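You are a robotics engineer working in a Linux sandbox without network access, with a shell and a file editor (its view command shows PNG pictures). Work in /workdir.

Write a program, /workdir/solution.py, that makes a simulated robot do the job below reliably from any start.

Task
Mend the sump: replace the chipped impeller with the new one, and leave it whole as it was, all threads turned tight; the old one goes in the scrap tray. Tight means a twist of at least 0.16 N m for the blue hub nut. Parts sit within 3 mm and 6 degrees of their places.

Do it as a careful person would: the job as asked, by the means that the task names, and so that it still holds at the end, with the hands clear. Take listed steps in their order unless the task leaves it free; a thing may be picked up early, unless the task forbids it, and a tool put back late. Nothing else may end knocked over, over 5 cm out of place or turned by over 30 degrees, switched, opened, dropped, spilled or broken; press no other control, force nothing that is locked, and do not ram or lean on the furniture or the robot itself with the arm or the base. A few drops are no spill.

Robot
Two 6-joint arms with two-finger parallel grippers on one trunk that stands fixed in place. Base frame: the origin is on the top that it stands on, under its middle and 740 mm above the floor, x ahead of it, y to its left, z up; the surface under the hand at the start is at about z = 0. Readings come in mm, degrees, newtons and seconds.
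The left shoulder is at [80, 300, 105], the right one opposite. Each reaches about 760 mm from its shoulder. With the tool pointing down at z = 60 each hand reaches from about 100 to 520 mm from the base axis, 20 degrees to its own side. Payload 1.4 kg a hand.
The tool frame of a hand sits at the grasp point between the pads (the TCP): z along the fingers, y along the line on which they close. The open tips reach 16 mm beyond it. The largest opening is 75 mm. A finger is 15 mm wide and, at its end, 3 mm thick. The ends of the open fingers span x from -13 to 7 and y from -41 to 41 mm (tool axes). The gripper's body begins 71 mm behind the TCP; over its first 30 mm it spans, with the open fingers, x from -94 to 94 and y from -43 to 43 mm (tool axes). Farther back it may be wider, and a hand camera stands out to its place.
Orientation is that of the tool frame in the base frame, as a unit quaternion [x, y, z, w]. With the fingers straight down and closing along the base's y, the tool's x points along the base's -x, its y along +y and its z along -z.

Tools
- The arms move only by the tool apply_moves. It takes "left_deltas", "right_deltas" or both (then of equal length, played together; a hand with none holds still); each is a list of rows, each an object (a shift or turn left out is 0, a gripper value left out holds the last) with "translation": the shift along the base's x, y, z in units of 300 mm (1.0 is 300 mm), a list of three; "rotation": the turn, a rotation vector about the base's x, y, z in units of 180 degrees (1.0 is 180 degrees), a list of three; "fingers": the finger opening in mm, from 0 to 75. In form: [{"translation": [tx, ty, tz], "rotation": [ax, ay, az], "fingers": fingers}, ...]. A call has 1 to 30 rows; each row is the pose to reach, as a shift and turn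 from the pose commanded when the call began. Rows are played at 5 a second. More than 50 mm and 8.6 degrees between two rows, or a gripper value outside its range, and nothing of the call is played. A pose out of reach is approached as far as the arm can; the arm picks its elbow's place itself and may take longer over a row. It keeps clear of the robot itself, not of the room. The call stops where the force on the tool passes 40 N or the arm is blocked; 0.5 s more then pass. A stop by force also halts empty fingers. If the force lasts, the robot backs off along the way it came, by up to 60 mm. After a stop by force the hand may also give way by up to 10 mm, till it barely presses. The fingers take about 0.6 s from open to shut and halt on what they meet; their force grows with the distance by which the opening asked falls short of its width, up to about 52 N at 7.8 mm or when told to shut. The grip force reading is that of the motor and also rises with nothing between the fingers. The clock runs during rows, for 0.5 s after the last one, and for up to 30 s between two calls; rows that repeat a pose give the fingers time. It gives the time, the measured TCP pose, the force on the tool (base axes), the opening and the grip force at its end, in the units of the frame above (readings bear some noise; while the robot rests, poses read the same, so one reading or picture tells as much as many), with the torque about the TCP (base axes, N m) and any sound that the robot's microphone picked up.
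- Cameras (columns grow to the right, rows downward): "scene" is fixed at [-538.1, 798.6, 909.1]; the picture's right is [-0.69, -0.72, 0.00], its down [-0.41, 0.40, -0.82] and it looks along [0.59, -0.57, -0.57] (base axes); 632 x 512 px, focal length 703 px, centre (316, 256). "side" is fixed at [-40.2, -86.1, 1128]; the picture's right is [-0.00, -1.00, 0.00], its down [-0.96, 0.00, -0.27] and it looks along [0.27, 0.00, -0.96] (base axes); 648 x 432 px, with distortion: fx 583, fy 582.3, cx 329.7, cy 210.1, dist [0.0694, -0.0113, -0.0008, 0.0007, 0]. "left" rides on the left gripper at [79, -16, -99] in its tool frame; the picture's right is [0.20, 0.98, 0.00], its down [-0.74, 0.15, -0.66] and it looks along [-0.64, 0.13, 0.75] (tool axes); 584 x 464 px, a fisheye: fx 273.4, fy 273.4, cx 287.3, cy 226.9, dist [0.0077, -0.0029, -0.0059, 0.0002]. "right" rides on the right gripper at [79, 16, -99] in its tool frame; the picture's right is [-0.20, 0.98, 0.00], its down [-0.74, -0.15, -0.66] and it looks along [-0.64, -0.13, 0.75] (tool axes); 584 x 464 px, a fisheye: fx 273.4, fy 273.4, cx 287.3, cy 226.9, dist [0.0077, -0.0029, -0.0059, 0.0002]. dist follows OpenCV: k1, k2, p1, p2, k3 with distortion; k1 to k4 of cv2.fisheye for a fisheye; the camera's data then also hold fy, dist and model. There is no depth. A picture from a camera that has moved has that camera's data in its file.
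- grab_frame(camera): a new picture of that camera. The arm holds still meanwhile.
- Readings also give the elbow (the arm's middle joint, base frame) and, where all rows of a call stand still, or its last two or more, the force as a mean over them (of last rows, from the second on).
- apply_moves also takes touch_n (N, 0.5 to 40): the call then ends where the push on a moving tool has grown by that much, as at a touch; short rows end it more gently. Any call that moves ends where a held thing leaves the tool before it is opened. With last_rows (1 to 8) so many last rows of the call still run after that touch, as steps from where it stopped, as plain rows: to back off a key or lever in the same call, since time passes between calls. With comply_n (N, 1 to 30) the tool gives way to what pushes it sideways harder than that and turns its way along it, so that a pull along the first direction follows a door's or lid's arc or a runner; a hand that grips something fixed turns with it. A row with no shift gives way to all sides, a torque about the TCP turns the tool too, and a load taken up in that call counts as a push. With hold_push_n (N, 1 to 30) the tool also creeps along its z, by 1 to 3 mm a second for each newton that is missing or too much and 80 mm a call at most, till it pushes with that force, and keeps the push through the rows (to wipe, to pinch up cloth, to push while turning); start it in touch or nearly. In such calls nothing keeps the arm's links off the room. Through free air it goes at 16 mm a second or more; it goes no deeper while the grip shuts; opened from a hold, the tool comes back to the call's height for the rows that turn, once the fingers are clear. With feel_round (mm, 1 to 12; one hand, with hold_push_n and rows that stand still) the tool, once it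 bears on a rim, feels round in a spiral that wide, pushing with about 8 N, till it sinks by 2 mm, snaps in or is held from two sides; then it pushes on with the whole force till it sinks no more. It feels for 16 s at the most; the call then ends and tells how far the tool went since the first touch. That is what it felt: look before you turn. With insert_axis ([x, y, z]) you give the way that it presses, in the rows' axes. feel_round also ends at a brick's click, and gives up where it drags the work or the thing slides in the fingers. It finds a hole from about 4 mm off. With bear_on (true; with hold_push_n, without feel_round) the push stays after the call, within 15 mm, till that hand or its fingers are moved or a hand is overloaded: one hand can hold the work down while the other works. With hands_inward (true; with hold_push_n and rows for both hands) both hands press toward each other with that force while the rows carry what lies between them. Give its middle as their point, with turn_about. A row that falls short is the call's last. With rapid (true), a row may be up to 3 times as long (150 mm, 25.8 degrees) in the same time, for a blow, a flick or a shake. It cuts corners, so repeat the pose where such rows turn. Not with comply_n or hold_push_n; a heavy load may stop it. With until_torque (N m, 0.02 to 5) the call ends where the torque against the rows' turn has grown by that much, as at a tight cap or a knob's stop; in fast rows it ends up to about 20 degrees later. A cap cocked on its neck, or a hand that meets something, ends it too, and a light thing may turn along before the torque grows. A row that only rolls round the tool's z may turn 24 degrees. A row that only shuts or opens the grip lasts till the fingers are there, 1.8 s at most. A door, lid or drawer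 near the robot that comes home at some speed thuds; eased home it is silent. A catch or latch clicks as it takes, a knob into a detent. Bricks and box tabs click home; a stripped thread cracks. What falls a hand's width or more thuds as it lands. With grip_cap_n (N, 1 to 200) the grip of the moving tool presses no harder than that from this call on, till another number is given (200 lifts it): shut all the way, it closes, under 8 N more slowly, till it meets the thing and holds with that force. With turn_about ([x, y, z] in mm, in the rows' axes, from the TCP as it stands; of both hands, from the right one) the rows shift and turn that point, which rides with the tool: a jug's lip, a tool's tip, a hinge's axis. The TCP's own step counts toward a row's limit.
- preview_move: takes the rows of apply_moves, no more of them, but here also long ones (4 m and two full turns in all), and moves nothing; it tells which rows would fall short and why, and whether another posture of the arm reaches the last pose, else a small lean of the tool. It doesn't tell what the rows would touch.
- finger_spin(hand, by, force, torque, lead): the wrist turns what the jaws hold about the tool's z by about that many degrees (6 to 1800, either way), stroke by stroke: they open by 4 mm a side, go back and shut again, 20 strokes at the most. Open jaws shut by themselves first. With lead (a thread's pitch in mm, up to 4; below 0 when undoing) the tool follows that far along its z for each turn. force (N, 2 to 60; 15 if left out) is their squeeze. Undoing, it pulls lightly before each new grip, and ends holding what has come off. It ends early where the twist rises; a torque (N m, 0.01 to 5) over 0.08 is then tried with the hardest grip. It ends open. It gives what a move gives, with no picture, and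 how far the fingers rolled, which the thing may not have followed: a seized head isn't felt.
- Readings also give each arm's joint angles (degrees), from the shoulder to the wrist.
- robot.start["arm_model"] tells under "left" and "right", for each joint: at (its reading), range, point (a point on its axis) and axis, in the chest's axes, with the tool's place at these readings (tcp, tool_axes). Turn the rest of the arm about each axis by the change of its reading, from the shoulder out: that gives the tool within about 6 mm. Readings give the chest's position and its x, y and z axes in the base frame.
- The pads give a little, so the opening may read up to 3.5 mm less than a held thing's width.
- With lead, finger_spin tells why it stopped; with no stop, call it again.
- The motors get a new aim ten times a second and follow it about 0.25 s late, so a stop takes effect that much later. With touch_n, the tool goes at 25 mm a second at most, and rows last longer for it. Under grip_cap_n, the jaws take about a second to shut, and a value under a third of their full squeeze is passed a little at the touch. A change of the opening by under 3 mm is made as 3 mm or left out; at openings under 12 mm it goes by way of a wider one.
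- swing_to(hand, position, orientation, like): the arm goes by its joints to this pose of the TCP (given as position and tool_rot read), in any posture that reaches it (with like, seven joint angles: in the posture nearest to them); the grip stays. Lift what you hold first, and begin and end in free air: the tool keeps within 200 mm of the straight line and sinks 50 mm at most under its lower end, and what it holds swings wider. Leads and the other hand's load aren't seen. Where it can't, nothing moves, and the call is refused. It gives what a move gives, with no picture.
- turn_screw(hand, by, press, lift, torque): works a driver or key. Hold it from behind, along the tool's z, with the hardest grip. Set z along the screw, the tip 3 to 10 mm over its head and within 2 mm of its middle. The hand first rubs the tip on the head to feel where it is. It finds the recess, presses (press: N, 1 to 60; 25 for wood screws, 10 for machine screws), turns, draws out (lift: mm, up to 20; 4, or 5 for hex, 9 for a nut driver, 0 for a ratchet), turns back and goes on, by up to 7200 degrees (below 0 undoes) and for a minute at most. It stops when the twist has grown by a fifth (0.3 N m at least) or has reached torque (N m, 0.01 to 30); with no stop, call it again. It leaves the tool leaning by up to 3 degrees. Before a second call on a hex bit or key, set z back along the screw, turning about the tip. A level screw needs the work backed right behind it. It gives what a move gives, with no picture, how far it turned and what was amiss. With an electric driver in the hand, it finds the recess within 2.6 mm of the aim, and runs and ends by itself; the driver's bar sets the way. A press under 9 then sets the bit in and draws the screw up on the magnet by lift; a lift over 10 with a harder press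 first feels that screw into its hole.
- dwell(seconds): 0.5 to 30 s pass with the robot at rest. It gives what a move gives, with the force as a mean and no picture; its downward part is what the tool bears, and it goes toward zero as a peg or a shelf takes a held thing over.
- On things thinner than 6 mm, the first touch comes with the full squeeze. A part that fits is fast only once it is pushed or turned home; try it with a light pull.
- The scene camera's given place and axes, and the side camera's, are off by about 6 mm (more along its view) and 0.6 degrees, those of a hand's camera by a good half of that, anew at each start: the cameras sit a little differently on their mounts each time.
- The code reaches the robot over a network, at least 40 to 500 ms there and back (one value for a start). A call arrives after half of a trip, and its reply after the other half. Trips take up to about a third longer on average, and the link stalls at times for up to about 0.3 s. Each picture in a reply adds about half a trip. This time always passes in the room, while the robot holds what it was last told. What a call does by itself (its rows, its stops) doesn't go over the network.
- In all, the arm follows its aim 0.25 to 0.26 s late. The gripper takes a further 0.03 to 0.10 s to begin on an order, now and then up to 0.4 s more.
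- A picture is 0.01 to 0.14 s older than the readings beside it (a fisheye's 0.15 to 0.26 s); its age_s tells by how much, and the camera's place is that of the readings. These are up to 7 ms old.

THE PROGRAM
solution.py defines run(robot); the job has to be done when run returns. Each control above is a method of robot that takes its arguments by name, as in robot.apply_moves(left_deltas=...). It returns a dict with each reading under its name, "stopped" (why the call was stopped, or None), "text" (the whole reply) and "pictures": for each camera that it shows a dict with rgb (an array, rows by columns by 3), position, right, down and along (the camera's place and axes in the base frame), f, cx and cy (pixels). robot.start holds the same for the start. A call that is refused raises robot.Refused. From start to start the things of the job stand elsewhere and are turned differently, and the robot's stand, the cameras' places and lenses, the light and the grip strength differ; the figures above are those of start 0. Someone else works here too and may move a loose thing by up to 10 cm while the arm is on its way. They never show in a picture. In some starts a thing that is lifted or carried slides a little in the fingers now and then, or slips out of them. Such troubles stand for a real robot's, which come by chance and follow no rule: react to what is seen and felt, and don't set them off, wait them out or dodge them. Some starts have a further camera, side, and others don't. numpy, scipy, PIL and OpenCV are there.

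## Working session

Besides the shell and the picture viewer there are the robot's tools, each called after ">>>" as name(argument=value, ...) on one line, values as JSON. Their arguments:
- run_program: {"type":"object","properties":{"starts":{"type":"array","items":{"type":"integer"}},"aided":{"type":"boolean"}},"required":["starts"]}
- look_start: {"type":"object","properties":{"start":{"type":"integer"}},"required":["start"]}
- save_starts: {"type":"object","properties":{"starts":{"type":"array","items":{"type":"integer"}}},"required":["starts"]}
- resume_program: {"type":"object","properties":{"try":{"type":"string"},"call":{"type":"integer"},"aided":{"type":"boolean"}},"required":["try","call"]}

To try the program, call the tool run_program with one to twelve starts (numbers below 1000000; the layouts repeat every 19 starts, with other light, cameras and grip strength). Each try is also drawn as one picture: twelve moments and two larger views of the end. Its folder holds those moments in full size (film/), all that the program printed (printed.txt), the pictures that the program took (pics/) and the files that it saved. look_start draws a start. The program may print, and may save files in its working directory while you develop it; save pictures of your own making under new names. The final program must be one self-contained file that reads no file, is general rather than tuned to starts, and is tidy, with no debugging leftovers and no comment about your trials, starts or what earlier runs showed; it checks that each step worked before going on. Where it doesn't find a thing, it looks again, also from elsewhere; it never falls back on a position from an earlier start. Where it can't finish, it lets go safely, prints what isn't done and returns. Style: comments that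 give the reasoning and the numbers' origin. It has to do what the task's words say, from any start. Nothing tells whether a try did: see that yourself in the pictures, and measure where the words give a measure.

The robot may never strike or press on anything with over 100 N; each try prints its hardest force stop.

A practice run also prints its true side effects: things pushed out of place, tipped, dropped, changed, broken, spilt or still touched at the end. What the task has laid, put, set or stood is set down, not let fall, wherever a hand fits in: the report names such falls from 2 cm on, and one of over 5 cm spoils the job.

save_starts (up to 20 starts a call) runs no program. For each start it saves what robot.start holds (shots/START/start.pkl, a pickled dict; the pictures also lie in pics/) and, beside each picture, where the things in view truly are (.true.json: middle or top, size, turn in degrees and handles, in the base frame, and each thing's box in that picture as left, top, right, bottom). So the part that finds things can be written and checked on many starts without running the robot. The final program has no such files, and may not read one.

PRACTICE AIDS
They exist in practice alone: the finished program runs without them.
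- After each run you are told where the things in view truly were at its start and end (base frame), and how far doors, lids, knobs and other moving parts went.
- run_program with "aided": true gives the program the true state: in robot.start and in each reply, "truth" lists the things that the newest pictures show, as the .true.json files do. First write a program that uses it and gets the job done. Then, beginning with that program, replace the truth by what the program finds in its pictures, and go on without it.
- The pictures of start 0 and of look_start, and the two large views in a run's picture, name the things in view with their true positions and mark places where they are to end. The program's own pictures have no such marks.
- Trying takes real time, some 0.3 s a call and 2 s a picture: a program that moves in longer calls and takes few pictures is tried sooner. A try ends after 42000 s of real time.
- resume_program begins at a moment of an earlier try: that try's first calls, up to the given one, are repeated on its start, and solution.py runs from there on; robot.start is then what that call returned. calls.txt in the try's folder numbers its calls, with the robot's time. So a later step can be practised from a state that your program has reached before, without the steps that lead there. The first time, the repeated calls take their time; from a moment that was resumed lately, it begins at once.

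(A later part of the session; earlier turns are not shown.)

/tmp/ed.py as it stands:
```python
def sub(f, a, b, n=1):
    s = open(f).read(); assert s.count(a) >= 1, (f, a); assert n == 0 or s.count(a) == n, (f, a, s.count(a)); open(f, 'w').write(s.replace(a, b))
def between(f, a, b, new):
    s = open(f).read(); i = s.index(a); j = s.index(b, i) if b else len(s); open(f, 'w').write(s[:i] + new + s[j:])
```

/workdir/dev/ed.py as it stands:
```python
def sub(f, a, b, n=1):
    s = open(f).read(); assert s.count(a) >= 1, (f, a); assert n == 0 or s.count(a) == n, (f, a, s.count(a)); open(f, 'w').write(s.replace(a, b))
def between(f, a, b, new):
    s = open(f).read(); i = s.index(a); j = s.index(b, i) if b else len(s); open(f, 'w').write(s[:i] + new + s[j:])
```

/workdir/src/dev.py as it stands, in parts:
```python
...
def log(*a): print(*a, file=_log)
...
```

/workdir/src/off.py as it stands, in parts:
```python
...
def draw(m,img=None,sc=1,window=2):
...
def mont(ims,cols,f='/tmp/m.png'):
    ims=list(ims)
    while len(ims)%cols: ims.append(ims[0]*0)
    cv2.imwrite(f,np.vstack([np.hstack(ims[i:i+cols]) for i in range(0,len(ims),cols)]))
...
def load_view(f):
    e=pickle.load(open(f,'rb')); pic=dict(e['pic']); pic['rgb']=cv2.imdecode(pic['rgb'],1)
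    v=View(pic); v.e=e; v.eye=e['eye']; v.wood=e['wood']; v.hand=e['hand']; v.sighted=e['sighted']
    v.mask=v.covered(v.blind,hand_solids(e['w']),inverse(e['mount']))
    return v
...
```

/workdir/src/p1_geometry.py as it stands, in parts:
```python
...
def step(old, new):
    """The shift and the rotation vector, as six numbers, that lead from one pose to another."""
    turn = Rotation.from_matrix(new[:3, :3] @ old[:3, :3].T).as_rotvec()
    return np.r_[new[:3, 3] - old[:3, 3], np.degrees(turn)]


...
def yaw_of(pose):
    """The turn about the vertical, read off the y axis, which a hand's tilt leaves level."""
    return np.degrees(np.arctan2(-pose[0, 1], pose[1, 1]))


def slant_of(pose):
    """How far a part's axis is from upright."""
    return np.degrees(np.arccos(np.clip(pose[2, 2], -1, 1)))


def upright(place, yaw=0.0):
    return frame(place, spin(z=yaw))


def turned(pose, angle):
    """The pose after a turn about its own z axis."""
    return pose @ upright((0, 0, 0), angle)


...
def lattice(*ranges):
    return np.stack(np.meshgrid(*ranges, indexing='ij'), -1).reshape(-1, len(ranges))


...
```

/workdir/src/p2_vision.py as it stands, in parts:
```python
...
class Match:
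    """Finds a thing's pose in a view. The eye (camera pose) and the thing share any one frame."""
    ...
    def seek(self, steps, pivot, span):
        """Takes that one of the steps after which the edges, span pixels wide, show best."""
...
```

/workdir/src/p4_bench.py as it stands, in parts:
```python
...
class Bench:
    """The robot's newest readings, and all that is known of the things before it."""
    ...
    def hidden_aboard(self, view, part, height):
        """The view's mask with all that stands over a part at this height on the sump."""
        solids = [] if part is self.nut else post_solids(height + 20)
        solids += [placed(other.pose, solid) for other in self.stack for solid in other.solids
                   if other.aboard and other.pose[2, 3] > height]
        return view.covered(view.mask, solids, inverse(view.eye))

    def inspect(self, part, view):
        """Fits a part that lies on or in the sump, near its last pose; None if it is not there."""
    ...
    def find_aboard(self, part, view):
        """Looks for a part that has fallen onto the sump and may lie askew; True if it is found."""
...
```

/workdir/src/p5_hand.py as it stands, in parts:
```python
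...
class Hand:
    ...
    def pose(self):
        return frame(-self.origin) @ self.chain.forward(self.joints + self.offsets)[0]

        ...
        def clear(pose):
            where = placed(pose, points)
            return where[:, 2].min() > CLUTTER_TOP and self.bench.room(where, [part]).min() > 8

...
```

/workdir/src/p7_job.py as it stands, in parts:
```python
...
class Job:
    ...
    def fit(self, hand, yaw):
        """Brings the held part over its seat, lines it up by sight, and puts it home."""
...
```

>>> run_program(starts=[200,219,203,213,217,210,207,199,204,209,214,202])

```text
start 200: the program ran to its end; ended at 1160 s after 621 calls; force stops 0; side effects: none; picture: runs/033_start200/film.png
truly, at the start (base frame, mm): new impeller middle [159.0, 127.0, 11.0], turned 118.0 degrees; filter screen middle [233.0, -90.0, 83.0], turned -90.0 degrees; spare spray arm middle [233.0, -90.0, 104.0], turned -90.0 degrees; blue hub nut middle [233.0, -90.0, 125.0], turned -90.0 degrees; scrap tray top [238.0, -326.0, 4.0], turned 57.0 degrees; white key cap middle [298.0, 300.0, 14.0], turned -95.0 degrees; scrap tray middle [238.0, -326.0, 13.0], turned -123.0 degrees; thumb nut middle [368.0, 390.0, 8.0], turned -90.0 degrees; purple key cap middle [298.0, 360.0, 14.0], turned -85.0 degrees; sump leaflet middle [467.0, -324.0, 133.0], turned -85.0 degrees; red key cap middle [298.0, 420.0, 14.0], turned -100.0 degrees; thumb nut middle [368.0, 460.0, 8.0], turned -90.0 degrees; green key cap middle [298.0, 480.0, 14.0], turned -80.0 degrees; panel fascia middle [183.0, 325.0, 21.0], turned -92.0 degrees; panel leaflet middle [522.0, 650.0, 133.0], turned -90.0 degrees
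truly, at the end (base frame, mm): new impeller middle [233.0, -136.0, 58.0], turned 27.0 degrees; filter screen middle [233.0, -91.0, 83.0], turned -90.0 degrees; spare spray arm middle [234.0, -90.0, 104.0], turned -89.0 degrees; blue hub nut middle [233.0, -90.0, 125.0], turned 17.0 degrees; chipped impeller middle [240.0, -327.0, 15.0], turned -108.0 degrees; scrap tray top [238.0, -326.0, 4.0], turned 57.0 degrees; purple key cap middle [298.0, 360.0, 14.0], turned -85.0 degrees; white key cap middle [298.0, 300.0, 14.0], turned -95.0 degrees; scrap tray middle [238.0, -326.0, 13.0], turned -123.0 degrees; red key cap middle [298.0, 420.0, 14.0], turned -100.0 degrees; thumb nut middle [368.0, 390.0, 8.0], turned -90.0 degrees; panel fascia middle [183.0, 325.0, 21.0], turned -92.0 degrees; green key cap middle [298.0, 480.0, 14.0], turned -80.0 degrees; sump leaflet middle [467.0, -324.0, 133.0], turned -85.0 degrees; thumb nut middle [368.0, 460.0, 8.0], turned -90.0 degrees; panel leaflet middle [522.0, 650.0, 133.0], turned -90.0 degrees
Trying again: the filter screen slipped out of the right hand.
Trying again: the spray arm slipped out of the right hand.
The sump is mended.

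start 219: the program ran to its end; ended at 1369 s after 679 calls; force stops 0; side effects: none; picture: runs/033_start219/film.png
truly, at the start (base frame, mm): new impeller middle [159.0, 127.0, 11.0], turned 118.0 degrees; filter screen middle [233.0, -90.0, 83.0], turned -90.0 degrees; spare spray arm middle [233.0, -90.0, 104.0], turned -90.0 degrees; blue hub nut middle [233.0, -90.0, 125.0], turned -90.0 degrees; scrap tray top [238.0, -326.0, 4.0], turned 57.0 degrees; white key cap middle [298.0, 300.0, 14.0], turned -95.0 degrees; scrap tray middle [238.0, -326.0, 13.0], turned -123.0 degrees; thumb nut middle [368.0, 390.0, 8.0], turned -90.0 degrees; purple key cap middle [298.0, 360.0, 14.0], turned -85.0 degrees; sump leaflet middle [467.0, -324.0, 133.0], turned -85.0 degrees; red key cap middle [298.0, 420.0, 14.0], turned -100.0 degrees; thumb nut middle [368.0, 460.0, 8.0], turned -90.0 degrees; green key cap middle [298.0, 480.0, 14.0], turned -80.0 degrees; panel fascia middle [183.0, 325.0, 21.0], turned -92.0 degrees; panel leaflet middle [522.0, 650.0, 133.0], turned -90.0 degrees
truly, at the end (base frame, mm): new impeller middle [233.0, -136.0, 58.0], turned 148.0 degrees; filter screen middle [233.0, -90.0, 83.0], turned -90.0 degrees; spare spray arm middle [233.0, -89.0, 104.0], turned -90.0 degrees; blue hub nut middle [233.0, -90.0, 125.0], turned 20.0 degrees; chipped impeller middle [239.0, -327.0, 15.0], turned -108.0 degrees; scrap tray top [238.0, -326.0, 4.0], turned 57.0 degrees; purple key cap middle [298.0, 360.0, 14.0], turned -85.0 degrees; white key cap middle [298.0, 300.0, 14.0], turned -95.0 degrees; scrap tray middle [238.0, -326.0, 13.0], turned -123.0 degrees; panel fascia middle [183.0, 325.0, 21.0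], turned -92.0 degrees; green key cap middle [298.0, 480.0, 14.0], turned -80.0 degrees; sump leaflet middle [467.0, -324.0, 133.0], turned -85.0 degrees; panel leaflet middle [522.0, 650.0, 133.0], turned -90.0 degrees; grey bonnet middle [123.0, -750.0, 30.0], turned -90.0 degrees
Trying again: the fingers missed the new impeller.
Trying again: the filter screen slipped out of the left hand.
The sump is mended.

start 203: the program ran to its end; ended at 1258 s after 808 calls; force stops 0; side effects: none; picture: runs/033_start203/film.png
truly, at the start (base frame, mm): new impeller middle [21.0, 173.0, 11.0], turned 14.0 degrees; filter screen middle [333.0, 110.0, 83.0], turned -90.0 degrees; spare spray arm middle [333.0, 110.0, 104.0], turned -90.0 degrees; blue hub nut middle [333.0, 110.0, 125.0], turned -90.0 degrees; scrap tray top [360.0, -156.0, 4.0], turned 61.0 degrees; scrap tray middle [360.0, -156.0, 13.0], turned -119.0 degrees; sump leaflet middle [563.0, -146.0, 133.0], turned -94.0 degrees; white key cap middle [398.0, 500.0, 14.0], turned -95.0 degrees; panel fascia middle [283.0, 525.0, 21.0], turned -92.0 degrees; purple key cap middle [398.0, 560.0, 14.0], turned -85.0 degrees; thumb nut middle [468.0, 590.0, 8.0], turned -90.0 degrees; grey bonnet middle [223.0, -550.0, 30.0], turned -90.0 degrees; red key cap middle [398.0, 620.0, 14.0], turned -100.0 degrees; thumb nut middle [468.0, 660.0, 8.0], turned -90.0 degrees; steel plunger middle [133.0, -568.0, 25.0], turned -90.0 degrees; grey bonnet middle [223.0, -635.0, 30.0], turned -90.0 degrees
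truly, at the end (base frame, mm): new impeller middle [333.0, 64.0, 58.0], turned 50.0 degrees; filter screen middle [334.0, 110.0, 83.0], turned -89.0 degrees; spare spray arm middle [333.0, 111.0, 104.0], turned -90.0 degrees; blue hub nut middle [333.0, 110.0, 125.0], turned 12.0 degrees; chipped impeller middle [360.0, -160.0, 15.0], turned -75.0 degrees; scrap tray top [360.0, -157.0, 4.0], turned 61.0 degrees; panel fascia middle [283.0, 525.0, 21.0], turned -92.0 degrees; grey bonnet middle [223.0, -550.0, 30.0], turned -90.0 degrees; white key cap middle [398.0, 500.0, 14.0], turned -95.0 degrees; scrap tray middle [360.0, -157.0, 13.0], turned -119.0 degrees; purple key cap middle [398.0, 560.0, 14.0], turned -85.0 degrees; steel plunger middle [133.0, -568.0, 25.0], turned -90.0 degrees; plunger block middle [133.0, -590.0, 8.0], turned -90.0 degrees; grey bonnet middle [223.0, -635.0, 30.0], turned -90.0 degrees; steel plunger middle [133.0, -612.0, 25.0], turned -90.0 degrees; red key cap middle [398.0, 620.0, 14.0], turned -100.0 degrees
The sump is mended.

start 213: the program ran to its end; ended at 991 s after 574 calls; force stops 0; side effects: none; picture: runs/033_start213/film.png
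truly, at the start (base frame, mm): new impeller middle [109.0, -22.0, 11.0], turned -22.0 degrees; filter screen middle [333.0, -90.0, 83.0], turned -90.0 degrees; spare spray arm middle [333.0, -90.0, 104.0], turned -90.0 degrees; blue hub nut middle [333.0, -90.0, 125.0], turned -90.0 degrees; scrap tray top [331.0, -361.0, 4.0], turned 59.0 degrees; white key cap middle [398.0, 300.0, 14.0], turned -95.0 degrees; purple key cap middle [398.0, 360.0, 14.0], turned -85.0 degrees; scrap tray middle [331.0, -361.0, 13.0], turned -121.0 degrees; panel fascia middle [283.0, 325.0, 21.0], turned -92.0 degrees; thumb nut middle [468.0, 390.0, 8.0], turned -90.0 degrees; red key cap middle [398.0, 420.0, 14.0], turned -100.0 degrees; sump leaflet middle [569.0, -304.0, 133.0], turned -83.0 degrees; thumb nut middle [468.0, 460.0, 8.0], turned -90.0 degrees; green key cap middle [398.0, 480.0, 14.0], turned -80.0 degrees; panel leaflet middle [622.0, 650.0, 133.0], turned -90.0 degrees
truly, at the end (base frame, mm): new impeller middle [333.0, -136.0, 58.0], turned -83.0 degrees; filter screen middle [333.0, -90.0, 83.0], turned -90.0 degrees; spare spray arm middle [333.0, -90.0, 104.0], turned -90.0 degrees; blue hub nut middle [333.0, -90.0, 125.0], turned 12.0 degrees; chipped impeller middle [337.0, -367.0, 15.0], turned -121.0 degrees; scrap tray top [331.0, -361.0, 4.0], turned 59.0 degrees; panel fascia middle [283.0, 325.0, 21.0], turned -92.0 degrees; scrap tray middle [331.0, -361.0, 13.0], turned -121.0 degrees; purple key cap middle [398.0, 360.0, 14.0], turned -85.0 degrees; white key cap middle [398.0, 300.0, 14.0], turned -95.0 degrees; red key cap middle [398.0, 420.0, 14.0], turned -100.0 degrees; green key cap middle [398.0, 480.0, 14.0], turned -80.0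 degrees; thumb nut middle [468.0, 390.0, 8.0], turned -90.0 degrees; thumb nut middle [468.0, 460.0, 8.0], turned -90.0 degrees; sump leaflet middle [569.0, -304.0, 133.0], turned -83.0 degrees; grey bonnet middle [223.0, -750.0, 30.0], turned -90.0 degrees
The sump is mended.

start 217: the program ran to its end; ended at 1265 s after 679 calls; force stops 0; side effects: none; picture: runs/033_start217/film.png
truly, at the start (base frame, mm): new impeller middle [100.0, 114.0, 11.0], turned -22.0 degrees; filter screen middle [333.0, 10.0, 83.0], turned -90.0 degrees; spare spray arm middle [333.0, 10.0, 104.0], turned -90.0 degrees; blue hub nut middle [333.0, 10.0, 125.0], turned -90.0 degrees; scrap tray top [297.0, -162.0, 4.0], turned 87.0 degrees; white key cap middle [398.0, 400.0, 14.0], turned -95.0 degrees; purple key cap middle [398.0, 460.0, 14.0], turned -85.0 degrees; panel fascia middle [283.0, 425.0, 21.0], turned -92.0 degrees; scrap tray middle [297.0, -162.0, 13.0], turned -93.0 degrees; sump leaflet middle [603.0, -225.0, 133.0], turned -94.0 degrees; thumb nut middle [468.0, 490.0, 8.0], turned -90.0 degrees; red key cap middle [398.0, 520.0, 14.0], turned -100.0 degrees; thumb nut middle [468.0, 560.0, 8.0], turned -90.0 degrees; green key cap middle [398.0, 580.0, 14.0], turned -80.0 degrees; grey bonnet middle [223.0, -650.0, 30.0], turned -90.0 degrees
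truly, at the end (base frame, mm): new impeller middle [333.0, -36.0, 58.0], turned -96.0 degrees; filter screen middle [333.0, 11.0, 83.0], turned -90.0 degrees; spare spray arm middle [333.0, 11.0, 104.0], turned -90.0 degrees; blue hub nut middle [333.0, 10.0, 125.0], turned 29.0 degrees; chipped impeller middle [297.0, -159.0, 15.0], turned -77.0 degrees; scrap tray top [297.0, -162.0, 4.0], turned 87.0 degrees; panel fascia middle [283.0, 425.0, 21.0], turned -92.0 degrees; white key cap middle [398.0, 400.0, 14.0], turned -95.0 degrees; purple key cap middle [398.0, 460.0, 14.0], turned -85.0 degrees; scrap tray middle [297.0, -162.0, 13.0], turned -93.0 degrees; red key cap middle [398.0, 520.0, 14.0], turned -100.0 degrees; thumb nut middle [468.0, 490.0, 8.0], turned -90.0 degrees; green key cap middle [398.0, 580.0, 14.0], turned -80.0 degrees; thumb nut middle [468.0, 560.0, 8.0], turned -90.0 degrees; grey bonnet middle [223.0, -650.0, 30.0], turned -90.0 degrees; sump leaflet middle [603.0, -225.0, 133.0], turned -94.0 degrees
Trying again: the spray arm is not where it was.
The sump is mended.

start 210: the program ran to its end; ended at 1172 s after 604 calls; force stops 0; side effects: none; picture: runs/033_start210/film.png
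truly, at the start (base frame, mm): new impeller middle [311.0, 137.0, 11.0], turned -41.0 degrees; filter screen middle [233.0, -40.0, 83.0], turned -90.0 degrees; spare spray arm middle [233.0, -40.0, 104.0], turned -90.0 degrees; blue hub nut middle [233.0, -40.0, 125.0], turned -90.0 degrees; scrap tray top [238.0, -238.0, 4.0], turned 103.0 degrees; scrap tray middle [238.0, -238.0, 13.0], turned -77.0 degrees; white key cap middle [298.0, 350.0, 14.0], turned -95.0 degrees; sump leaflet middle [478.0, -366.0, 133.0], turned -86.0 degrees; thumb nut middle [368.0, 440.0, 8.0], turned -90.0 degrees; purple key cap middle [298.0, 410.0, 14.0], turned -85.0 degrees; red key cap middle [298.0, 470.0, 14.0], turned -100.0 degrees; thumb nut middle [368.0, 510.0, 8.0], turned -90.0 degrees; panel fascia middle [183.0, 375.0, 21.0], turned -92.0 degrees; green key cap middle [298.0, 530.0, 14.0], turned -80.0 degrees; panel leaflet middle [522.0, 700.0, 133.0], turned -90.0 degrees
truly, at the end (base frame, mm): new impeller middle [233.0, -86.0, 58.0], turned 5.0 degrees; debris cup middle [233.0, 6.0, 57.0], turned -90.0 degrees; filter screen middle [233.0, -39.0, 83.0], turned -90.0 degrees; spare spray arm middle [233.0, -41.0, 104.0], turned -90.0 degrees; blue hub nut middle [233.0, -40.0, 125.0], turned -2.0 degrees; chipped impeller middle [240.0, -238.0, 15.0], turned -92.0 degrees; scrap tray top [238.0, -238.0, 4.0], turned 103.0 degrees; white key cap middle [298.0, 350.0, 14.0], turned -95.0 degrees; purple key cap middle [298.0, 410.0, 14.0], turned -85.0 degrees; panel fascia middle [183.0, 375.0, 21.0], turned -92.0 degrees; red key cap middle [298.0, 470.0, 14.0], turned -100.0 degrees; thumb nut middle [368.0, 440.0, 8.0], turned -90.0 degrees; scrap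 tray middle [238.0, -238.0, 13.0], turned -77.0 degrees; sump leaflet middle [478.0, -366.0, 133.0], turned -86.0 degrees; green key cap middle [298.0, 530.0, 14.0], turned -80.0 degrees; thumb nut middle [368.0, 510.0, 8.0], turned -90.0 degrees
The sump is mended.

start 207: the program ran to its end; ended at 1230 s after 625 calls; force stops 0; side effects: none; picture: runs/033_start207/film.png
truly, at the start (base frame, mm): new impeller middle [97.0, 154.0, 11.0], turned 62.0 degrees; filter screen middle [233.0, 10.0, 83.0], turned -90.0 degrees; spare spray arm middle [233.0, 10.0, 104.0], turned -90.0 degrees; blue hub nut middle [233.0, 10.0, 125.0], turned -90.0 degrees; scrap tray top [285.0, -296.0, 4.0], turned 57.0 degrees; sump leaflet middle [490.0, -344.0, 133.0], turned -91.0 degrees; scrap tray middle [285.0, -296.0, 13.0], turned -123.0 degrees; white key cap middle [298.0, 400.0, 14.0], turned -95.0 degrees; purple key cap middle [298.0, 460.0, 14.0], turned -85.0 degrees; thumb nut middle [368.0, 490.0, 8.0], turned -90.0 degrees; panel fascia middle [183.0, 425.0, 21.0], turned -92.0 degrees; red key cap middle [298.0, 520.0, 14.0], turned -100.0 degrees; thumb nut middle [368.0, 560.0, 8.0], turned -90.0 degrees; green key cap middle [298.0, 580.0, 14.0], turned -80.0 degrees
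truly, at the end (base frame, mm): new impeller middle [233.0, -36.0, 58.0], turned 137.0 degrees; filter screen middle [233.0, 11.0, 83.0], turned -90.0 degrees; spare spray arm middle [233.0, 10.0, 104.0], turned -90.0 degrees; blue hub nut middle [233.0, 10.0, 125.0], turned 11.0 degrees; chipped impeller middle [288.0, -302.0, 15.0], turned -108.0 degrees; scrap tray top [285.0, -296.0, 4.0], turned 57.0 degrees; white key cap middle [298.0, 400.0, 14.0], turned -95.0 degrees; scrap tray middle [285.0, -296.0, 13.0], turned -123.0 degrees; panel fascia middle [183.0, 425.0, 21.0], turned -92.0 degrees; purple key cap middle [298.0, 460.0, 14.0], turned -85.0 degrees; sump leaflet middle [490.0, -344.0, 133.0], turned -91.0 degrees; red key cap middle [298.0, 520.0, 14.0], turned -100.0 degrees; thumb nut middle [368.0, 490.0, 8.0], turned -90.0 degrees; green key cap middle [298.0, 580.0, 14.0], turned -80.0 degrees; thumb nut middle [368.0, 560.0, 8.0], turned -90.0 degrees; grey bonnet middle [123.0, -650.0, 30.0], turned -90.0 degrees
The sump is mended.

start 199: the program ran to its end; ended at 1076 s after 593 calls; force stops 0; side effects: none; picture: runs/033_start199/film.png
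truly, at the start (base frame, mm): new impeller middle [143.0, 201.0, 11.0], turned 73.0 degrees; filter screen middle [333.0, 10.0, 83.0], turned -90.0 degrees; spare spray arm middle [333.0, 10.0, 104.0], turned -90.0 degrees; blue hub nut middle [333.0, 10.0, 125.0], turned -90.0 degrees; scrap tray top [387.0, -288.0, 4.0], turned 90.0 degrees; scrap tray middle [387.0, -288.0, 13.0], turned -90.0 degrees; white key cap middle [398.0, 400.0, 14.0], turned -95.0 degrees; sump leaflet middle [579.0, -276.0, 133.0], turned -93.0 degrees; purple key cap middle [398.0, 460.0, 14.0], turned -85.0 degrees; panel fascia middle [283.0, 425.0, 21.0], turned -92.0 degrees; thumb nut middle [468.0, 490.0, 8.0], turned -90.0 degrees; red key cap middle [398.0, 520.0, 14.0], turned -100.0 degrees; thumb nut middle [468.0, 560.0, 8.0], turned -90.0 degrees; green key cap middle [398.0, 580.0, 14.0], turned -80.0 degrees; grey bonnet middle [223.0, -650.0, 30.0], turned -90.0 degrees
truly, at the end (base frame, mm): new impeller middle [333.0, -36.0, 58.0], turned 87.0 degrees; filter screen middle [333.0, 10.0, 83.0], turned -90.0 degrees; spare spray arm middle [333.0, 9.0, 104.0], turned -90.0 degrees; blue hub nut middle [333.0, 10.0, 125.0], turned -89.0 degrees; chipped impeller middle [391.0, -289.0, 15.0], turned -105.0 degrees; scrap tray top [387.0, -288.0, 4.0], turned 90.0 degrees; panel fascia middle [283.0, 425.0, 21.0], turned -92.0 degrees; scrap tray middle [387.0, -288.0, 13.0], turned -90.0 degrees; white key cap middle [398.0, 400.0, 14.0], turned -95.0 degrees; purple key cap middle [398.0, 460.0, 14.0], turned -85.0 degrees; red key cap middle [398.0, 520.0, 14.0], turned -100.0 degrees; thumb nut middle [468.0, 490.0, 8.0], turned -90.0 degrees; sump leaflet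 middle [579.0, -276.0, 133.0], turned -93.0 degrees; green key cap middle [398.0, 580.0, 14.0], turned -80.0 degrees; thumb nut middle [468.0, 560.0, 8.0], turned -90.0 degrees; grey bonnet middle [223.0, -650.0, 30.0], turned -90.0 degrees
The sump is mended.

start 204: the program ran to its end; ended at 1045 s after 593 calls; force stops 0; side effects: none; picture: runs/033_start204/film.png
truly, at the start (base frame, mm): new impeller middle [170.0, 231.0, 11.0], turned -55.0 degrees; filter screen middle [283.0, 60.0, 83.0], turned -90.0 degrees; spare spray arm middle [283.0, 60.0, 104.0], turned -90.0 degrees; blue hub nut middle [283.0, 60.0, 125.0], turned -90.0 degrees; scrap tray top [243.0, -229.0, 4.0], turned 111.0 degrees; sump leaflet middle [526.0, -180.0, 133.0], turned -83.0 degrees; white key cap middle [348.0, 450.0, 14.0], turned -95.0 degrees; scrap tray middle [243.0, -229.0, 13.0], turned -69.0 degrees; purple key cap middle [348.0, 510.0, 14.0], turned -85.0 degrees; panel fascia middle [233.0, 475.0, 21.0], turned -92.0 degrees; thumb nut middle [418.0, 540.0, 8.0], turned -90.0 degrees; red key cap middle [348.0, 570.0, 14.0], turned -100.0 degrees; thumb nut middle [418.0, 610.0, 8.0], turned -90.0 degrees; green key cap middle [348.0, 630.0, 14.0], turned -80.0 degrees; grey bonnet middle [173.0, -600.0, 30.0], turned -90.0 degrees
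truly, at the end (base frame, mm): new impeller middle [283.0, 14.0, 58.0], turned -25.0 degrees; filter screen middle [282.0, 60.0, 83.0], turned -90.0 degrees; spare spray arm middle [283.0, 60.0, 104.0], turned -89.0 degrees; blue hub nut middle [283.0, 60.0, 125.0], turned 26.0 degrees; chipped impeller middle [244.0, -229.0, 15.0], turned -84.0 degrees; scrap tray top [243.0, -229.0, 4.0], turned 111.0 degrees; white key cap middle [348.0, 450.0, 14.0], turned -95.0 degrees; panel fascia middle [233.0, 475.0, 21.0], turned -92.0 degrees; scrap tray middle [243.0, -229.0, 13.0], turned -69.0 degrees; purple key cap middle [348.0, 510.0, 14.0], turned -85.0 degrees; red key cap middle [348.0, 570.0, 14.0], turned -100.0 degrees; thumb nut middle [418.0, 540.0, 8.0], turned -90.0 degrees; grey bonnet middle [173.0, -600.0, 30.0], turned -90.0 degrees; sump leaflet middle [526.0, -180.0, 133.0], turned -83.0 degrees; green key cap middle [348.0, 630.0, 14.0], turned -80.0 degrees; thumb nut middle [418.0, 610.0, 8.0], turned -90.0 degrees
The sump is mended.

start 209: the program ran to its end; ended at 1073 s after 594 calls; force stops 0; side effects: none; picture: runs/033_start209/film.png
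truly, at the start (base frame, mm): new impeller middle [83.0, 150.0, 11.0], turned 133.0 degrees; filter screen middle [283.0, 60.0, 83.0], turned -90.0 degrees; spare spray arm middle [283.0, 60.0, 104.0], turned -90.0 degrees; blue hub nut middle [283.0, 60.0, 125.0], turned -90.0 degrees; scrap tray top [314.0, -146.0, 4.0], turned 109.0 degrees; sump leaflet middle [506.0, -240.0, 133.0], turned -89.0 degrees; white key cap middle [348.0, 450.0, 14.0], turned -95.0 degrees; scrap tray middle [314.0, -146.0, 13.0], turned -71.0 degrees; purple key cap middle [348.0, 510.0, 14.0], turned -85.0 degrees; panel fascia middle [233.0, 475.0, 21.0], turned -92.0 degrees; thumb nut middle [418.0, 540.0, 8.0], turned -90.0 degrees; red key cap middle [348.0, 570.0, 14.0], turned -100.0 degrees; thumb nut middle [418.0, 610.0, 8.0], turned -90.0 degrees; green key cap middle [348.0, 630.0, 14.0], turned -80.0 degrees; grey bonnet middle [173.0, -600.0, 30.0], turned -90.0 degrees
truly, at the end (base frame, mm): new impeller middle [283.0, 14.0, 58.0], turned -136.0 degrees; filter screen middle [283.0, 60.0, 83.0], turned -90.0 degrees; spare spray arm middle [284.0, 60.0, 104.0], turned -90.0 degrees; blue hub nut middle [283.0, 60.0, 125.0], turned 27.0 degrees; chipped impeller middle [320.0, -149.0, 15.0], turned -72.0 degrees; scrap tray top [315.0, -146.0, 4.0], turned 109.0 degrees; white key cap middle [348.0, 450.0, 14.0], turned -95.0 degrees; panel fascia middle [233.0, 475.0, 21.0], turned -92.0 degrees; purple key cap middle [348.0, 510.0, 14.0], turned -85.0 degrees; sump leaflet middle [506.0, -240.0, 133.0], turned -89.0 degrees; scrap tray middle [315.0, -146.0, 13.0], turned -71.0 degrees; red key cap middle [348.0, 570.0, 14.0], turned -100.0 degrees;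 thumb nut middle [418.0, 540.0, 8.0], turned -90.0 degrees; grey bonnet middle [173.0, -600.0, 30.0], turned -90.0 degrees; thumb nut middle [418.0, 610.0, 8.0], turned -90.0 degrees; steel plunger middle [83.0, -618.0, 25.0], turned -90.0 degrees
The sump is mended.

start 214: the program ran to its end; ended at 1328 s after 701 calls; force stops 0; side effects: none; picture: runs/033_start214/film.png
truly, at the start (base frame, mm): new impeller middle [64.0, 130.0, 11.0], turned 98.0 degrees; filter screen middle [233.0, 10.0, 83.0], turned -90.0 degrees; spare spray arm middle [233.0, 10.0, 104.0], turned -90.0 degrees; blue hub nut middle [233.0, 10.0, 125.0], turned -90.0 degrees; scrap tray top [238.0, -254.0, 4.0], turned 110.0 degrees; scrap tray middle [238.0, -254.0, 13.0], turned -70.0 degrees; white key cap middle [298.0, 400.0, 14.0], turned -95.0 degrees; sump leaflet middle [471.0, -210.0, 133.0], turned -88.0 degrees; purple key cap middle [298.0, 460.0, 14.0], turned -85.0 degrees; thumb nut middle [368.0, 490.0, 8.0], turned -90.0 degrees; panel fascia middle [183.0, 425.0, 21.0], turned -92.0 degrees; red key cap middle [298.0, 520.0, 14.0], turned -100.0 degrees; thumb nut middle [368.0, 560.0, 8.0], turned -90.0 degrees; green key cap middle [298.0, 580.0, 14.0], turned -80.0 degrees; grey bonnet middle [123.0, -650.0, 30.0], turned -90.0 degrees
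truly, at the end (base frame, mm): new impeller middle [233.0, -36.0, 58.0], turned -54.0 degrees; filter screen middle [233.0, 9.0, 83.0], turned -85.0 degrees; spare spray arm middle [233.0, 10.0, 104.0], turned -90.0 degrees; blue hub nut middle [233.0, 10.0, 125.0], turned 11.0 degrees; chipped impeller middle [241.0, -254.0, 15.0], turned 35.0 degrees; scrap tray top [238.0, -254.0, 4.0], turned 110.0 degrees; white key cap middle [298.0, 400.0, 14.0], turned -95.0 degrees; panel fascia middle [183.0, 425.0, 21.0], turned -92.0 degrees; scrap tray middle [238.0, -254.0, 13.0], turned -70.0 degrees; sump leaflet middle [471.0, -210.0, 133.0], turned -88.0 degrees; grey bonnet middle [123.0, -650.0, 30.0], turned -90.0 degrees; steel plunger middle [33.0, -668.0, 25.0], turned -90.0 degrees; grey bonnet middle [123.0, -735.0, 30.0], turned -90.0 degrees
Trying again: the chipped impeller slipped out of the right hand.
Trying again: the spray arm is not where it was.
The sump is mended.

start 202: the program ran to its end; ended at 1256 s after 603 calls; force stops 0; side effects: none; picture: runs/033_start202/film.png
truly, at the start (base frame, mm): new impeller middle [28.0, 124.0, 11.0], turned -43.0 degrees; filter screen middle [233.0, 60.0, 83.0], turned -90.0 degrees; spare spray arm middle [233.0, 60.0, 104.0], turned -90.0 degrees; blue hub nut middle [233.0, 60.0, 125.0], turned -90.0 degrees; scrap tray top [292.0, -211.0, 4.0], turned 71.0 degrees; sump leaflet middle [516.0, -243.0, 133.0], turned -90.0 degrees; scrap tray middle [292.0, -211.0, 13.0], turned -109.0 degrees; white key cap middle [298.0, 450.0, 14.0], turned -95.0 degrees; purple key cap middle [298.0, 510.0, 14.0], turned -85.0 degrees; thumb nut middle [368.0, 540.0, 8.0],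 turned -90.0 degrees; panel fascia middle [183.0, 475.0, 21.0], turned -92.0 degrees; red key cap middle [298.0, 570.0, 14.0], turned -100.0 degrees; thumb nut middle [368.0, 610.0, 8.0], turned -90.0 degrees; green key cap middle [298.0, 630.0, 14.0], turned -80.0 degrees; grey bonnet middle [123.0, -600.0, 30.0], turned -90.0 degrees
truly, at the end (base frame, mm): new impeller middle [233.0, 14.0, 58.0], turned -119.0 degrees; filter screen middle [233.0, 60.0, 83.0], turned -90.0 degrees; spare spray arm middle [233.0, 59.0, 104.0], turned -90.0 degrees; blue hub nut middle [233.0, 60.0, 125.0], turned 28.0 degrees; chipped impeller middle [294.0, -212.0, 15.0], turned -79.0 degrees; scrap tray top [292.0, -211.0, 4.0], turned 71.0 degrees; white key cap middle [298.0, 450.0, 14.0], turned -95.0 degrees; panel fascia middle [183.0, 475.0, 21.0], turned -92.0 degrees; scrap tray middle [292.0, -211.0, 13.0], turned -109.0 degrees; purple key cap middle [298.0, 510.0, 14.0], turned -85.0 degrees; thumb nut middle [368.0, 540.0, 8.0], turned -90.0 degrees; red key cap middle [298.0, 570.0, 14.0], turned -100.0 degrees; sump leaflet middle [516.0, -243.0, 133.0], turned -90.0 degrees; green key cap middle [298.0, 630.0, 14.0], turned -80.0 degrees; thumb nut middle [368.0, 610.0, 8.0], turned -90.0 degrees; grey bonnet middle [123.0, -600.0, 30.0], turned -90.0 degrees
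The sump is mended.
```

```bash
cd /workdir
for s in 200 219 214 217; do echo "== $s"; grep -n -B4 -A1 '!!!!' runs/033_start$s/log.txt | sed 's/ T \[[^]]*\]//; s/ F \[[^]]*\]//; s/  */ /g' | cut -c1-210; done
```

```text
== 200
320-633 r set_fingers<take<pick_up [ 12.9 -436.8 22.5] yaw -45 tilt 0.2 w 36.5 
321- !! 635.7 ['stopped in row 3 (right hand): the held thing left the tool']
322-637 r set_fingers<check_hold<play [ 12.4 -437.4 48.5] yaw -45 tilt 0.6 w 50.6 
323-637 r slide<lift<pick_up [ 12.4 -437.4 48.5] yaw -45 tilt 0.6 w 50.6 
324:STEP 637 !!!! Mishap the filter screen slipped out of the right hand
325-STEP 637 c288 search filter screen
--
395- LOOK 44 r True spray_arm_shape:0.96/76 d[-2.3 0.1 -3.9 -0.4 -6.1 -0.8] shape:0.92/102 d[-0.8 0.2 0.4 -0. -0. -0.1] S [237.4 -89.4 3.3] inhand [ 0.2 0.1 20.5]
396- !! 739.9 ['stopped in row 5 (right hand): the held thing left the tool']
397-742 r set_fingers<check_hold<play [ 81. 126.2 136.3] yaw 13 tilt 8.0 w 55.4 
398-742 r travel<fit<put_on [ 81. 126.2 136.3] yaw 13 tilt 8.0 w 55.4 
399:STEP 742 !!!! Mishap the spray arm slipped out of the right hand
400-STEP 742 c351 search spray arm
== 219
272-632 r settle<reach_for<fetch [-78.6 223.2 33.4] yaw 105 tilt 0.3 w 28.6 
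273-633 r settle<reach_for<fetch [-78. 223. 32.2] yaw 105 tilt 0.2 w 28.6 
274-635 r set_fingers<take<pick_up [-78.1 222.4 29.9] yaw 105 tilt 0.1 w 0.0 
275-636 r set_fingers<take<pick_up [-78.1 222.4 29.9] yaw 105 tilt 0.1 w 29.0 
276:STEP 636 !!!! Mishap the fingers missed the new impeller
277-STEP 636 c251 put_on new impeller
--
357-786 l settle<lift<pick_up [ 90.7 224.4 53.2] yaw -30 tilt 9.2 w 28.6 part [ 92. 223.7 31.6] sl 0.3
358- !! 786.9 ['stopped in row 1 (left hand): the held thing left the tool']
359-789 l set_fingers<check_hold<play [ 91.1 224.4 54.5] yaw -30 tilt 9.3 w 51.4 
360-789 l settle<lift<pick_up [ 91.1 224.4 54.5] yaw -30 tilt 9.3 w 51.4 
361:STEP 789 !!!! Mishap the filter screen slipped out of the left hand
362-STEP 789 c323 search filter screen
== 214
238-540 r press<pull_off<pick_up [ -2.3 -35.2 108.8] yaw 15 tilt 6.8 w 16.3 part [ -1.3 -32.2 84.1] sl 6.8
239- !! 541.9 ['stopped in row 1 (right hand): the held thing left the tool']
240-544 r set_fingers<check_hold<play [ -2.6 -32.3 109.2] yaw 15 tilt 7.5 w 28.9 
241-544 r relax<pull_off<pick_up [ -2.6 -32.3 109.2] yaw 15 tilt 7.5 w 28.9 
242:STEP 544 !!!! Mishap the chipped impeller slipped out of the right hand
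243-STEP 544 c217 search chipped impeller
--
467-868 l set_fingers<let_go<fit [ 1. 0.5 119. ] yaw -90 tilt 3.1 w 55.5 
468-870 l slide<withdraw<put_on [ 1.1 2.6 162.9] yaw -90 tilt 4.1 w 55.5 
469- LOOK 47 l True shape:0.95/160 d[ 0.5 -0.2 0.2 0.1 -0.1 0.1] S [234. 9.6 3.6] 
470- INSPECT spray arm None spray_arm_shape:0.36/32 d[-0.7 0.3 -0.1 -0.9 1.7 0.3]
471:STEP 871 !!!! Mishap the spray arm is not where it was
472-STEP 871 c404 search spray arm
== 217
424-786 r set_fingers<let_go<fit [ -0.7 -1.2 114.3] yaw 90 tilt 11.5 w 55.0 
425-788 r slide<withdraw<put_on [ -1.1 -2.8 169.9] yaw 90 tilt 12.1 w 55.0 
426- LOOK 45 r True shape:0.99/156 d[ 0.9 -0. -0. -0.1 -0.1 -0.1] S [327.3 11.4 1.6] 
427- INSPECT spray arm None spray_arm_shape:0.43/33 d[-0.8 -0.8 0.7 1. 2.7 0.1]
428:STEP 789 !!!! Mishap the spray arm is not where it was
429-STEP 789 c383 search spray arm
```

```bash
cd /workdir; grep "STEP" runs/033_start203/log.txt | cut -c1-100; tail -qn1 runs/033_*/log.txt
```

```text
STEP 0 c0 begin
STEP 53 c22 take_off hub nut
STEP 407 c153 take_off spray arm
STEP 453 c177 take_off filter screen
STEP 503 c201 scrap chipped impeller
STEP 578 c245 put_on new impeller
STEP 712 c280 snap_on right
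STEP 712 c280 slip_on right
STEP   -> True
STEP   -> True
STEP 737 c299 put_on filter screen
STEP 797 c334 slip_on left
STEP   -> True
STEP 807 c342 put_on spray arm
STEP 864 c381 slip_on left
STEP   -> True
STEP 874 c389 put_on hub nut
STEP 927 c423 start_nut left
STEP   -> True
STEP 943 c433 tighten_nut
STEP 1253 c534 finish
real 1202.2181656360626 cpu 35.015024357
real 1269.5025293827057 cpu 51.797878942
real 1325.3097960948944 cpu 25.255393864
real 1378.261934518814 cpu 48.038283748
real 1139.511897802353 cpu 24.343567742
real 1310.2065398693085 cpu 26.277764726
real 1166.7426245212555 cpu 25.722289759
real 1329.181161403656 cpu 39.120690704
real 1110.319705247879 cpu 24.854158421
real 1423.7997448444366 cpu 38.585340028
real 1353.619619846344 cpu 45.330404458
real 1456.6966712474823 cpu 38.736861049
```

```bash
cd /workdir; cat > /tmp/a.py <<'EOF'
exec(open('/workdir/src/off.py').read())
ims=[]
for run,k in (('033_start214',47),('033_start217',45),('032_start104',45),('033_start209',45)):
    v=load_view(f'/workdir/runs/{run}/look_{k:03d}.pkl')
    class R: start=None
    b=Bench(R)
    for p in b.parts: p.state,p.pose=v.e['parts'][p.name]
    print(run,b.arm.state,b.arm.pose[:3,3],yaw_of(b.arm.pose))
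    mask=b.hidden_aboard(v,b.arm,94)
    m=Match(v,v.eye,b.arm.shape,upright((0,0,94),yaw_of(b.arm.pose)),mask)
    m.fit([1,1,1,1,1,3],np.array([0,0,94.]))
    print(m.share,m.count,step(b.arm.seat,m.pose))
    ims.append(draw(m))
mont(ims,2)
EOF
python3 /tmp/a.py; grep -h "INSPECT spray" runs/033_*/log.txt runs/032_*/log.txt | sed 's/  */ /g' | awk '{for(i=1;i<=NF;i++) if($i~/shape:/) print $i}' | sed 's/.*://' | sort | tr '\n' ' '
```

```text
033_start214 seated [-0.15 -0.49 99.41] -89.83530481372757
0.0 0 [0.   0.   0.   0.   0.   0.16]
033_start217 seated [-1.    0.65 95.11] -89.93241079087663
0.0 0 [0.   0.   0.   0.   0.   0.07]
032_start104 seated [-1.83  0.77 95.57] -89.93733227474904
0.0 0 [0.   0.   0.   0.   0.   0.06]
033_start209 seated [-1.49 -0.35 94.23] -90.12418880525489
0.0 0 [ 0.    0.    0.    0.    0.   -0.12]
0.36/32 0.43/33 0.51/41 0.60/48 0.64/50 0.67/56 0.68/55 0.69/53 0.69/54 0.69/55 0.71/55 0.71/60 0.71/63 0.72/63 0.72/64 0.72/65 0.73/58 0.73/61 0.73/61 0.73/64 0.73/65 0.74/67 0.75/57 0.75/58 0.75/65 0.75/66 0.75/67 0.76/60 0.77/59 0.77/61 0.77/62 0.77/68 0.78/61 0.78/62 0.78/64 0.78/65 0.78/66 0.78/69 0.78/69 0.78/70 0.79/67 0.79/68 0.79/70 0.79/71 0.80/64 0.80/71 0.80/71 0.81/63 0.81/70 0.81/71 0.82/72 0.82/74 0.85/77 0.88/70 
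```

View /tmp/m.png

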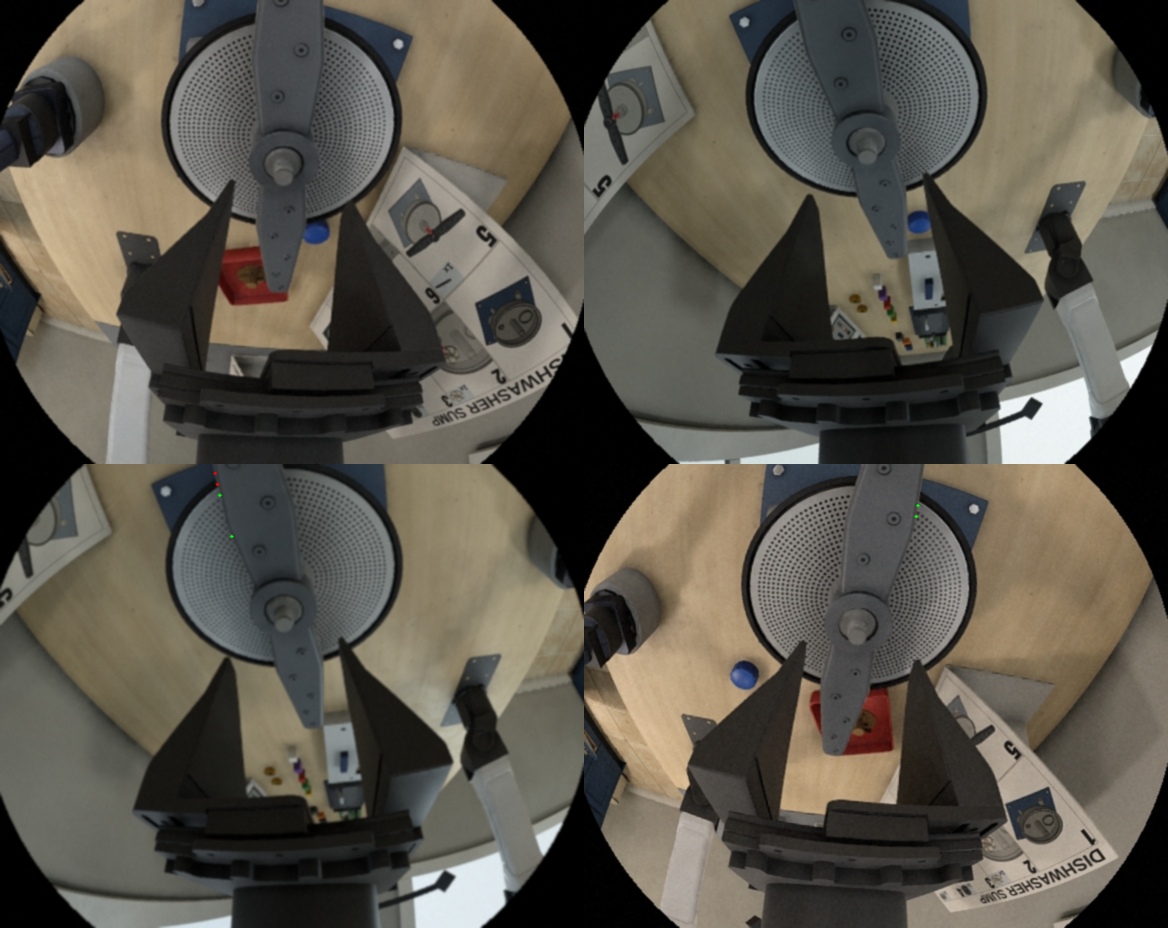

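```bash
cd /workdir/src; cat > /tmp/e.py <<'EOF'
exec(open('/workdir/dev/ed.py').read())
between('p4_bench.py','''        slant = 2 if part.wide or slant_of(part.pose) > 3 else 0.3''','''    def find_aboard(''','''        slant = 2 if part.wide or slant_of(part.pose) > 3 else 0.3
        spread = [1, 1, 3, slant, slant, 0.01 if part.round else 3]
        matches = []
        for turn in [0] if part.round else range(-90, 90, 6):  # the spray arm spins freely
            match = Match(view, view.eye, part.shape, turned(part.pose, turn), mask)
            match.seek(lattice([0], [0], np.arange(-4, 13), [0], [0],
                               [0] if part.round else np.arange(-3, 3.1, 0.5)), pivot, 2)
            matches.append(match.fit(spread, pivot))
        best = max(matches, key=lambda match: match.count)
        # The screen's holes can mislead that search, so the seat itself is always tried, too.
        seat = upright(part.seat[:3, 3], yaw_of(best.pose))
        home = Match(view, view.eye, part.shape, seat, mask).fit(spread, seat[:3, 3])
        best = max(best, home, key=lambda match: match.count)
        return best.pose if best.share > 0.5 and best.count >= 15 else None

''')
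EOF
python3 /tmp/e.py
cat > /workdir/dev/insp.py <<'EOF'
exec(open('/workdir/src/off.py').read())
import re
from multiprocessing import Pool
jobs=[]
for f in sorted(glob.glob('/workdir/runs/03[23]_*/log.txt')):
    for l in open(f):
        if l.startswith('  LOOK'): k=int(l.split()[1])
        if l.startswith('  INSPECT') and sys.argv[1] in l: jobs.append((f[:-8],k,re.sub(r' +',' ',l.strip())))
_f=Match.fit; ms=[]
def fit(self,*a,**k): ms.append(self); return _f(self,*a,**k)
Match.fit=fit
def one(j):
    run,k,l=j; ms.clear()
    v=load_view(f'{run}/look_{k:03d}.pkl')
    class R: start=None
    b=Bench(R)
    for p in b.parts: p.state,p.pose=v.e['parts'][p.name]
    p=[p for p in b.parts if sys.argv[1] in p.name][0]
    r=b.inspect(p,v); best=max(ms,key=lambda m:m.count)
    return f"{run[-12:]} {k} z0 {p.pose[2,3]-p.seat[2,3]:.1f} old {l.split('INSPECT '+p.name)[1].split(' d[')[0]} | new {None if r is None else step(p.seat,r).round(1)} {best.share:.2f}/{best.count}", best.share, (9 if r is None else step(p.seat,r)[2])
R=Pool(8).map(one,jobs)
for t,s,z in sorted(R,key=lambda r:r[1])[:8]: print(re.sub(' +',' ',t))
print(len(R),np.sort([r[2] for r in R]).round(1))
EOF
python3 /workdir/dev/insp.py "spray arm"; python3 /workdir/dev/insp.py "nut" | tail -4;  python3 /workdir/dev/insp.py "screen" | tail -3; python3 /workdir/dev/insp.py "new imp" | tail -3
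```

```text
033_start217 45 z0 1.1 old None spray_arm_shape:0.43/33 | new [-0.8 -1.5 5. -3.5 0.2 -1.5] 0.62/48
032_start107 45 z0 0.1 old [-0.4 -0.8 -0.9 0.3 0.9 0.2] spray_arm_shape:0.64/50 | new [-0.4 -0.8 -0.9 0.3 0.9 0.2] 0.64/50
033_start202 45 z0 0.3 old [-0.4 -0.4 0.8 -0.9 0.9 -0.5] spray_arm_shape:0.67/56 | new [-0.4 -0.4 0.8 -0.9 0.9 -0.5] 0.67/56
032_start108 45 z0 0.6 old [-0.1 -0.2 -0.3 0.2 1.1 0.1] spray_arm_shape:0.68/55 | new [-0.1 -0.2 -0.3 0.2 1.1 0.1] 0.68/55
033_start207 45 z0 0.7 old [ 0.3 -0.7 -0.5 -1.1 0. -0.3] spray_arm_shape:0.69/55 | new [ 0.3 -0.7 -0.5 -1.1 0. -0.3] 0.69/55
032_start104 17 z0 0.0 old [-0.1 0.6 -0.7 0.1 0.3 0.1] spray_arm_shape:0.71/55 | new [-0.1 0.6 -0.7 0.1 0.3 0.1] 0.71/55
032_start104 45 z0 1.6 old [-0.8 0.3 5.7 -2.4 3.3 0.5] spray_arm_shape:0.60/48 | new [ 0.2 0.9 -1.5 0.3 -0.7 0.1] 0.71/55
033_start214 53 z0 0.6 old [ 0. 0.9 -0.6 0.4 1.6 -0.3] spray_arm_shape:0.69/54 | new [ 0.1 0.9 -0.7 0.3 1.4 -0.4] 0.71/55
54 [-2.  -1.5 -1.5 -1.2 -1.  -1.  -0.9 -0.9 -0.7 -0.7 -0.7 -0.7 -0.6 -0.6 -0.6 -0.5 -0.5 -0.5 -0.5 -0.4 -0.4 -0.4 -0.3 -0.3 -0.3 -0.3 -0.2 -0.1 -0.1 -0.1 -0.1  0.1  0.1  0.2  0.2  0.2  0.2  0.3  0.3
  0.3  0.4  0.4  0.4  0.4  0.5  0.6  0.6  0.6  0.7  0.8  0.8  0.8  1.2  5. ]
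032_start108 12 z0 0.0 old [-0.1 -0.1 -0.6 -0.1 -0.1 -0. ] nut_shape:0.90/54 | new [-0.1 -0.1 -0.6 -0.1 -0.1 -0. ] 0.90/54
032_start109 12 z0 0.0 old [-0.6 -0. -0.1 0. -0. -0. ] nut_shape:0.88/53 | new [-0.6 -0. -0.1 0. 0. 0. ] 0.90/54
48 [-0.8 -0.8 -0.6 -0.6 -0.5 -0.5 -0.5 -0.5 -0.5 -0.4 -0.4 -0.4 -0.4 -0.4 -0.3 -0.3 -0.2 -0.2 -0.2 -0.1 -0.1 -0.1 -0.1 -0.1 -0.  -0.  -0.  -0.   0.   0.1  0.1  0.1  0.2  0.2  0.2  0.2  0.2  0.3  0.3
  0.3  0.3  0.3  0.3  0.4  0.4  0.6  0.8  1. ]
032_start104 40 z0 0.5 old [ 0.3 0.4 0.2 0.1 -0. -0.2] screen_shape:1.00/87 | new [ 0.3 0.4 0.2 0.1 -0. -0.2] 1.00/87
48 [-0.7 -0.6 -0.6 -0.6 -0.5 -0.4 -0.4 -0.4 -0.2 -0.2 -0.2 -0.2 -0.2 -0.2 -0.1 -0.1 -0.   0.   0.   0.   0.   0.   0.   0.1  0.1  0.1  0.1  0.1  0.1  0.1  0.1  0.2  0.2  0.2  0.2  0.2  0.3  0.3  0.3
  0.3  0.3  0.3  0.3  0.4  0.4  0.4  0.5  0.6]
032_start104 35 z0 1.5 old [ 0.5 0.2 0. -0.4 -0.2 15.1] shape:0.92/59 | new [ 0.6 0.2 -0.1 -0.4 -0.2 15.1] 0.94/60
033_start199 35 z0 1.4 old [ 1. -0. -0.6 -0.4 -0.2 14.7] shape:0.94/60 | new [ 1. -0. -0.6 -0.4 -0.2 14.7] 0.94/60
24 [-2.1 -1.5 -1.5 -1.5 -1.4 -1.4 -1.4 -1.3 -1.2 -1.1 -0.9 -0.8 -0.6 -0.6 -0.6 -0.3 -0.3 -0.3 -0.2 -0.2 -0.1  0.   0.   0.2]
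```

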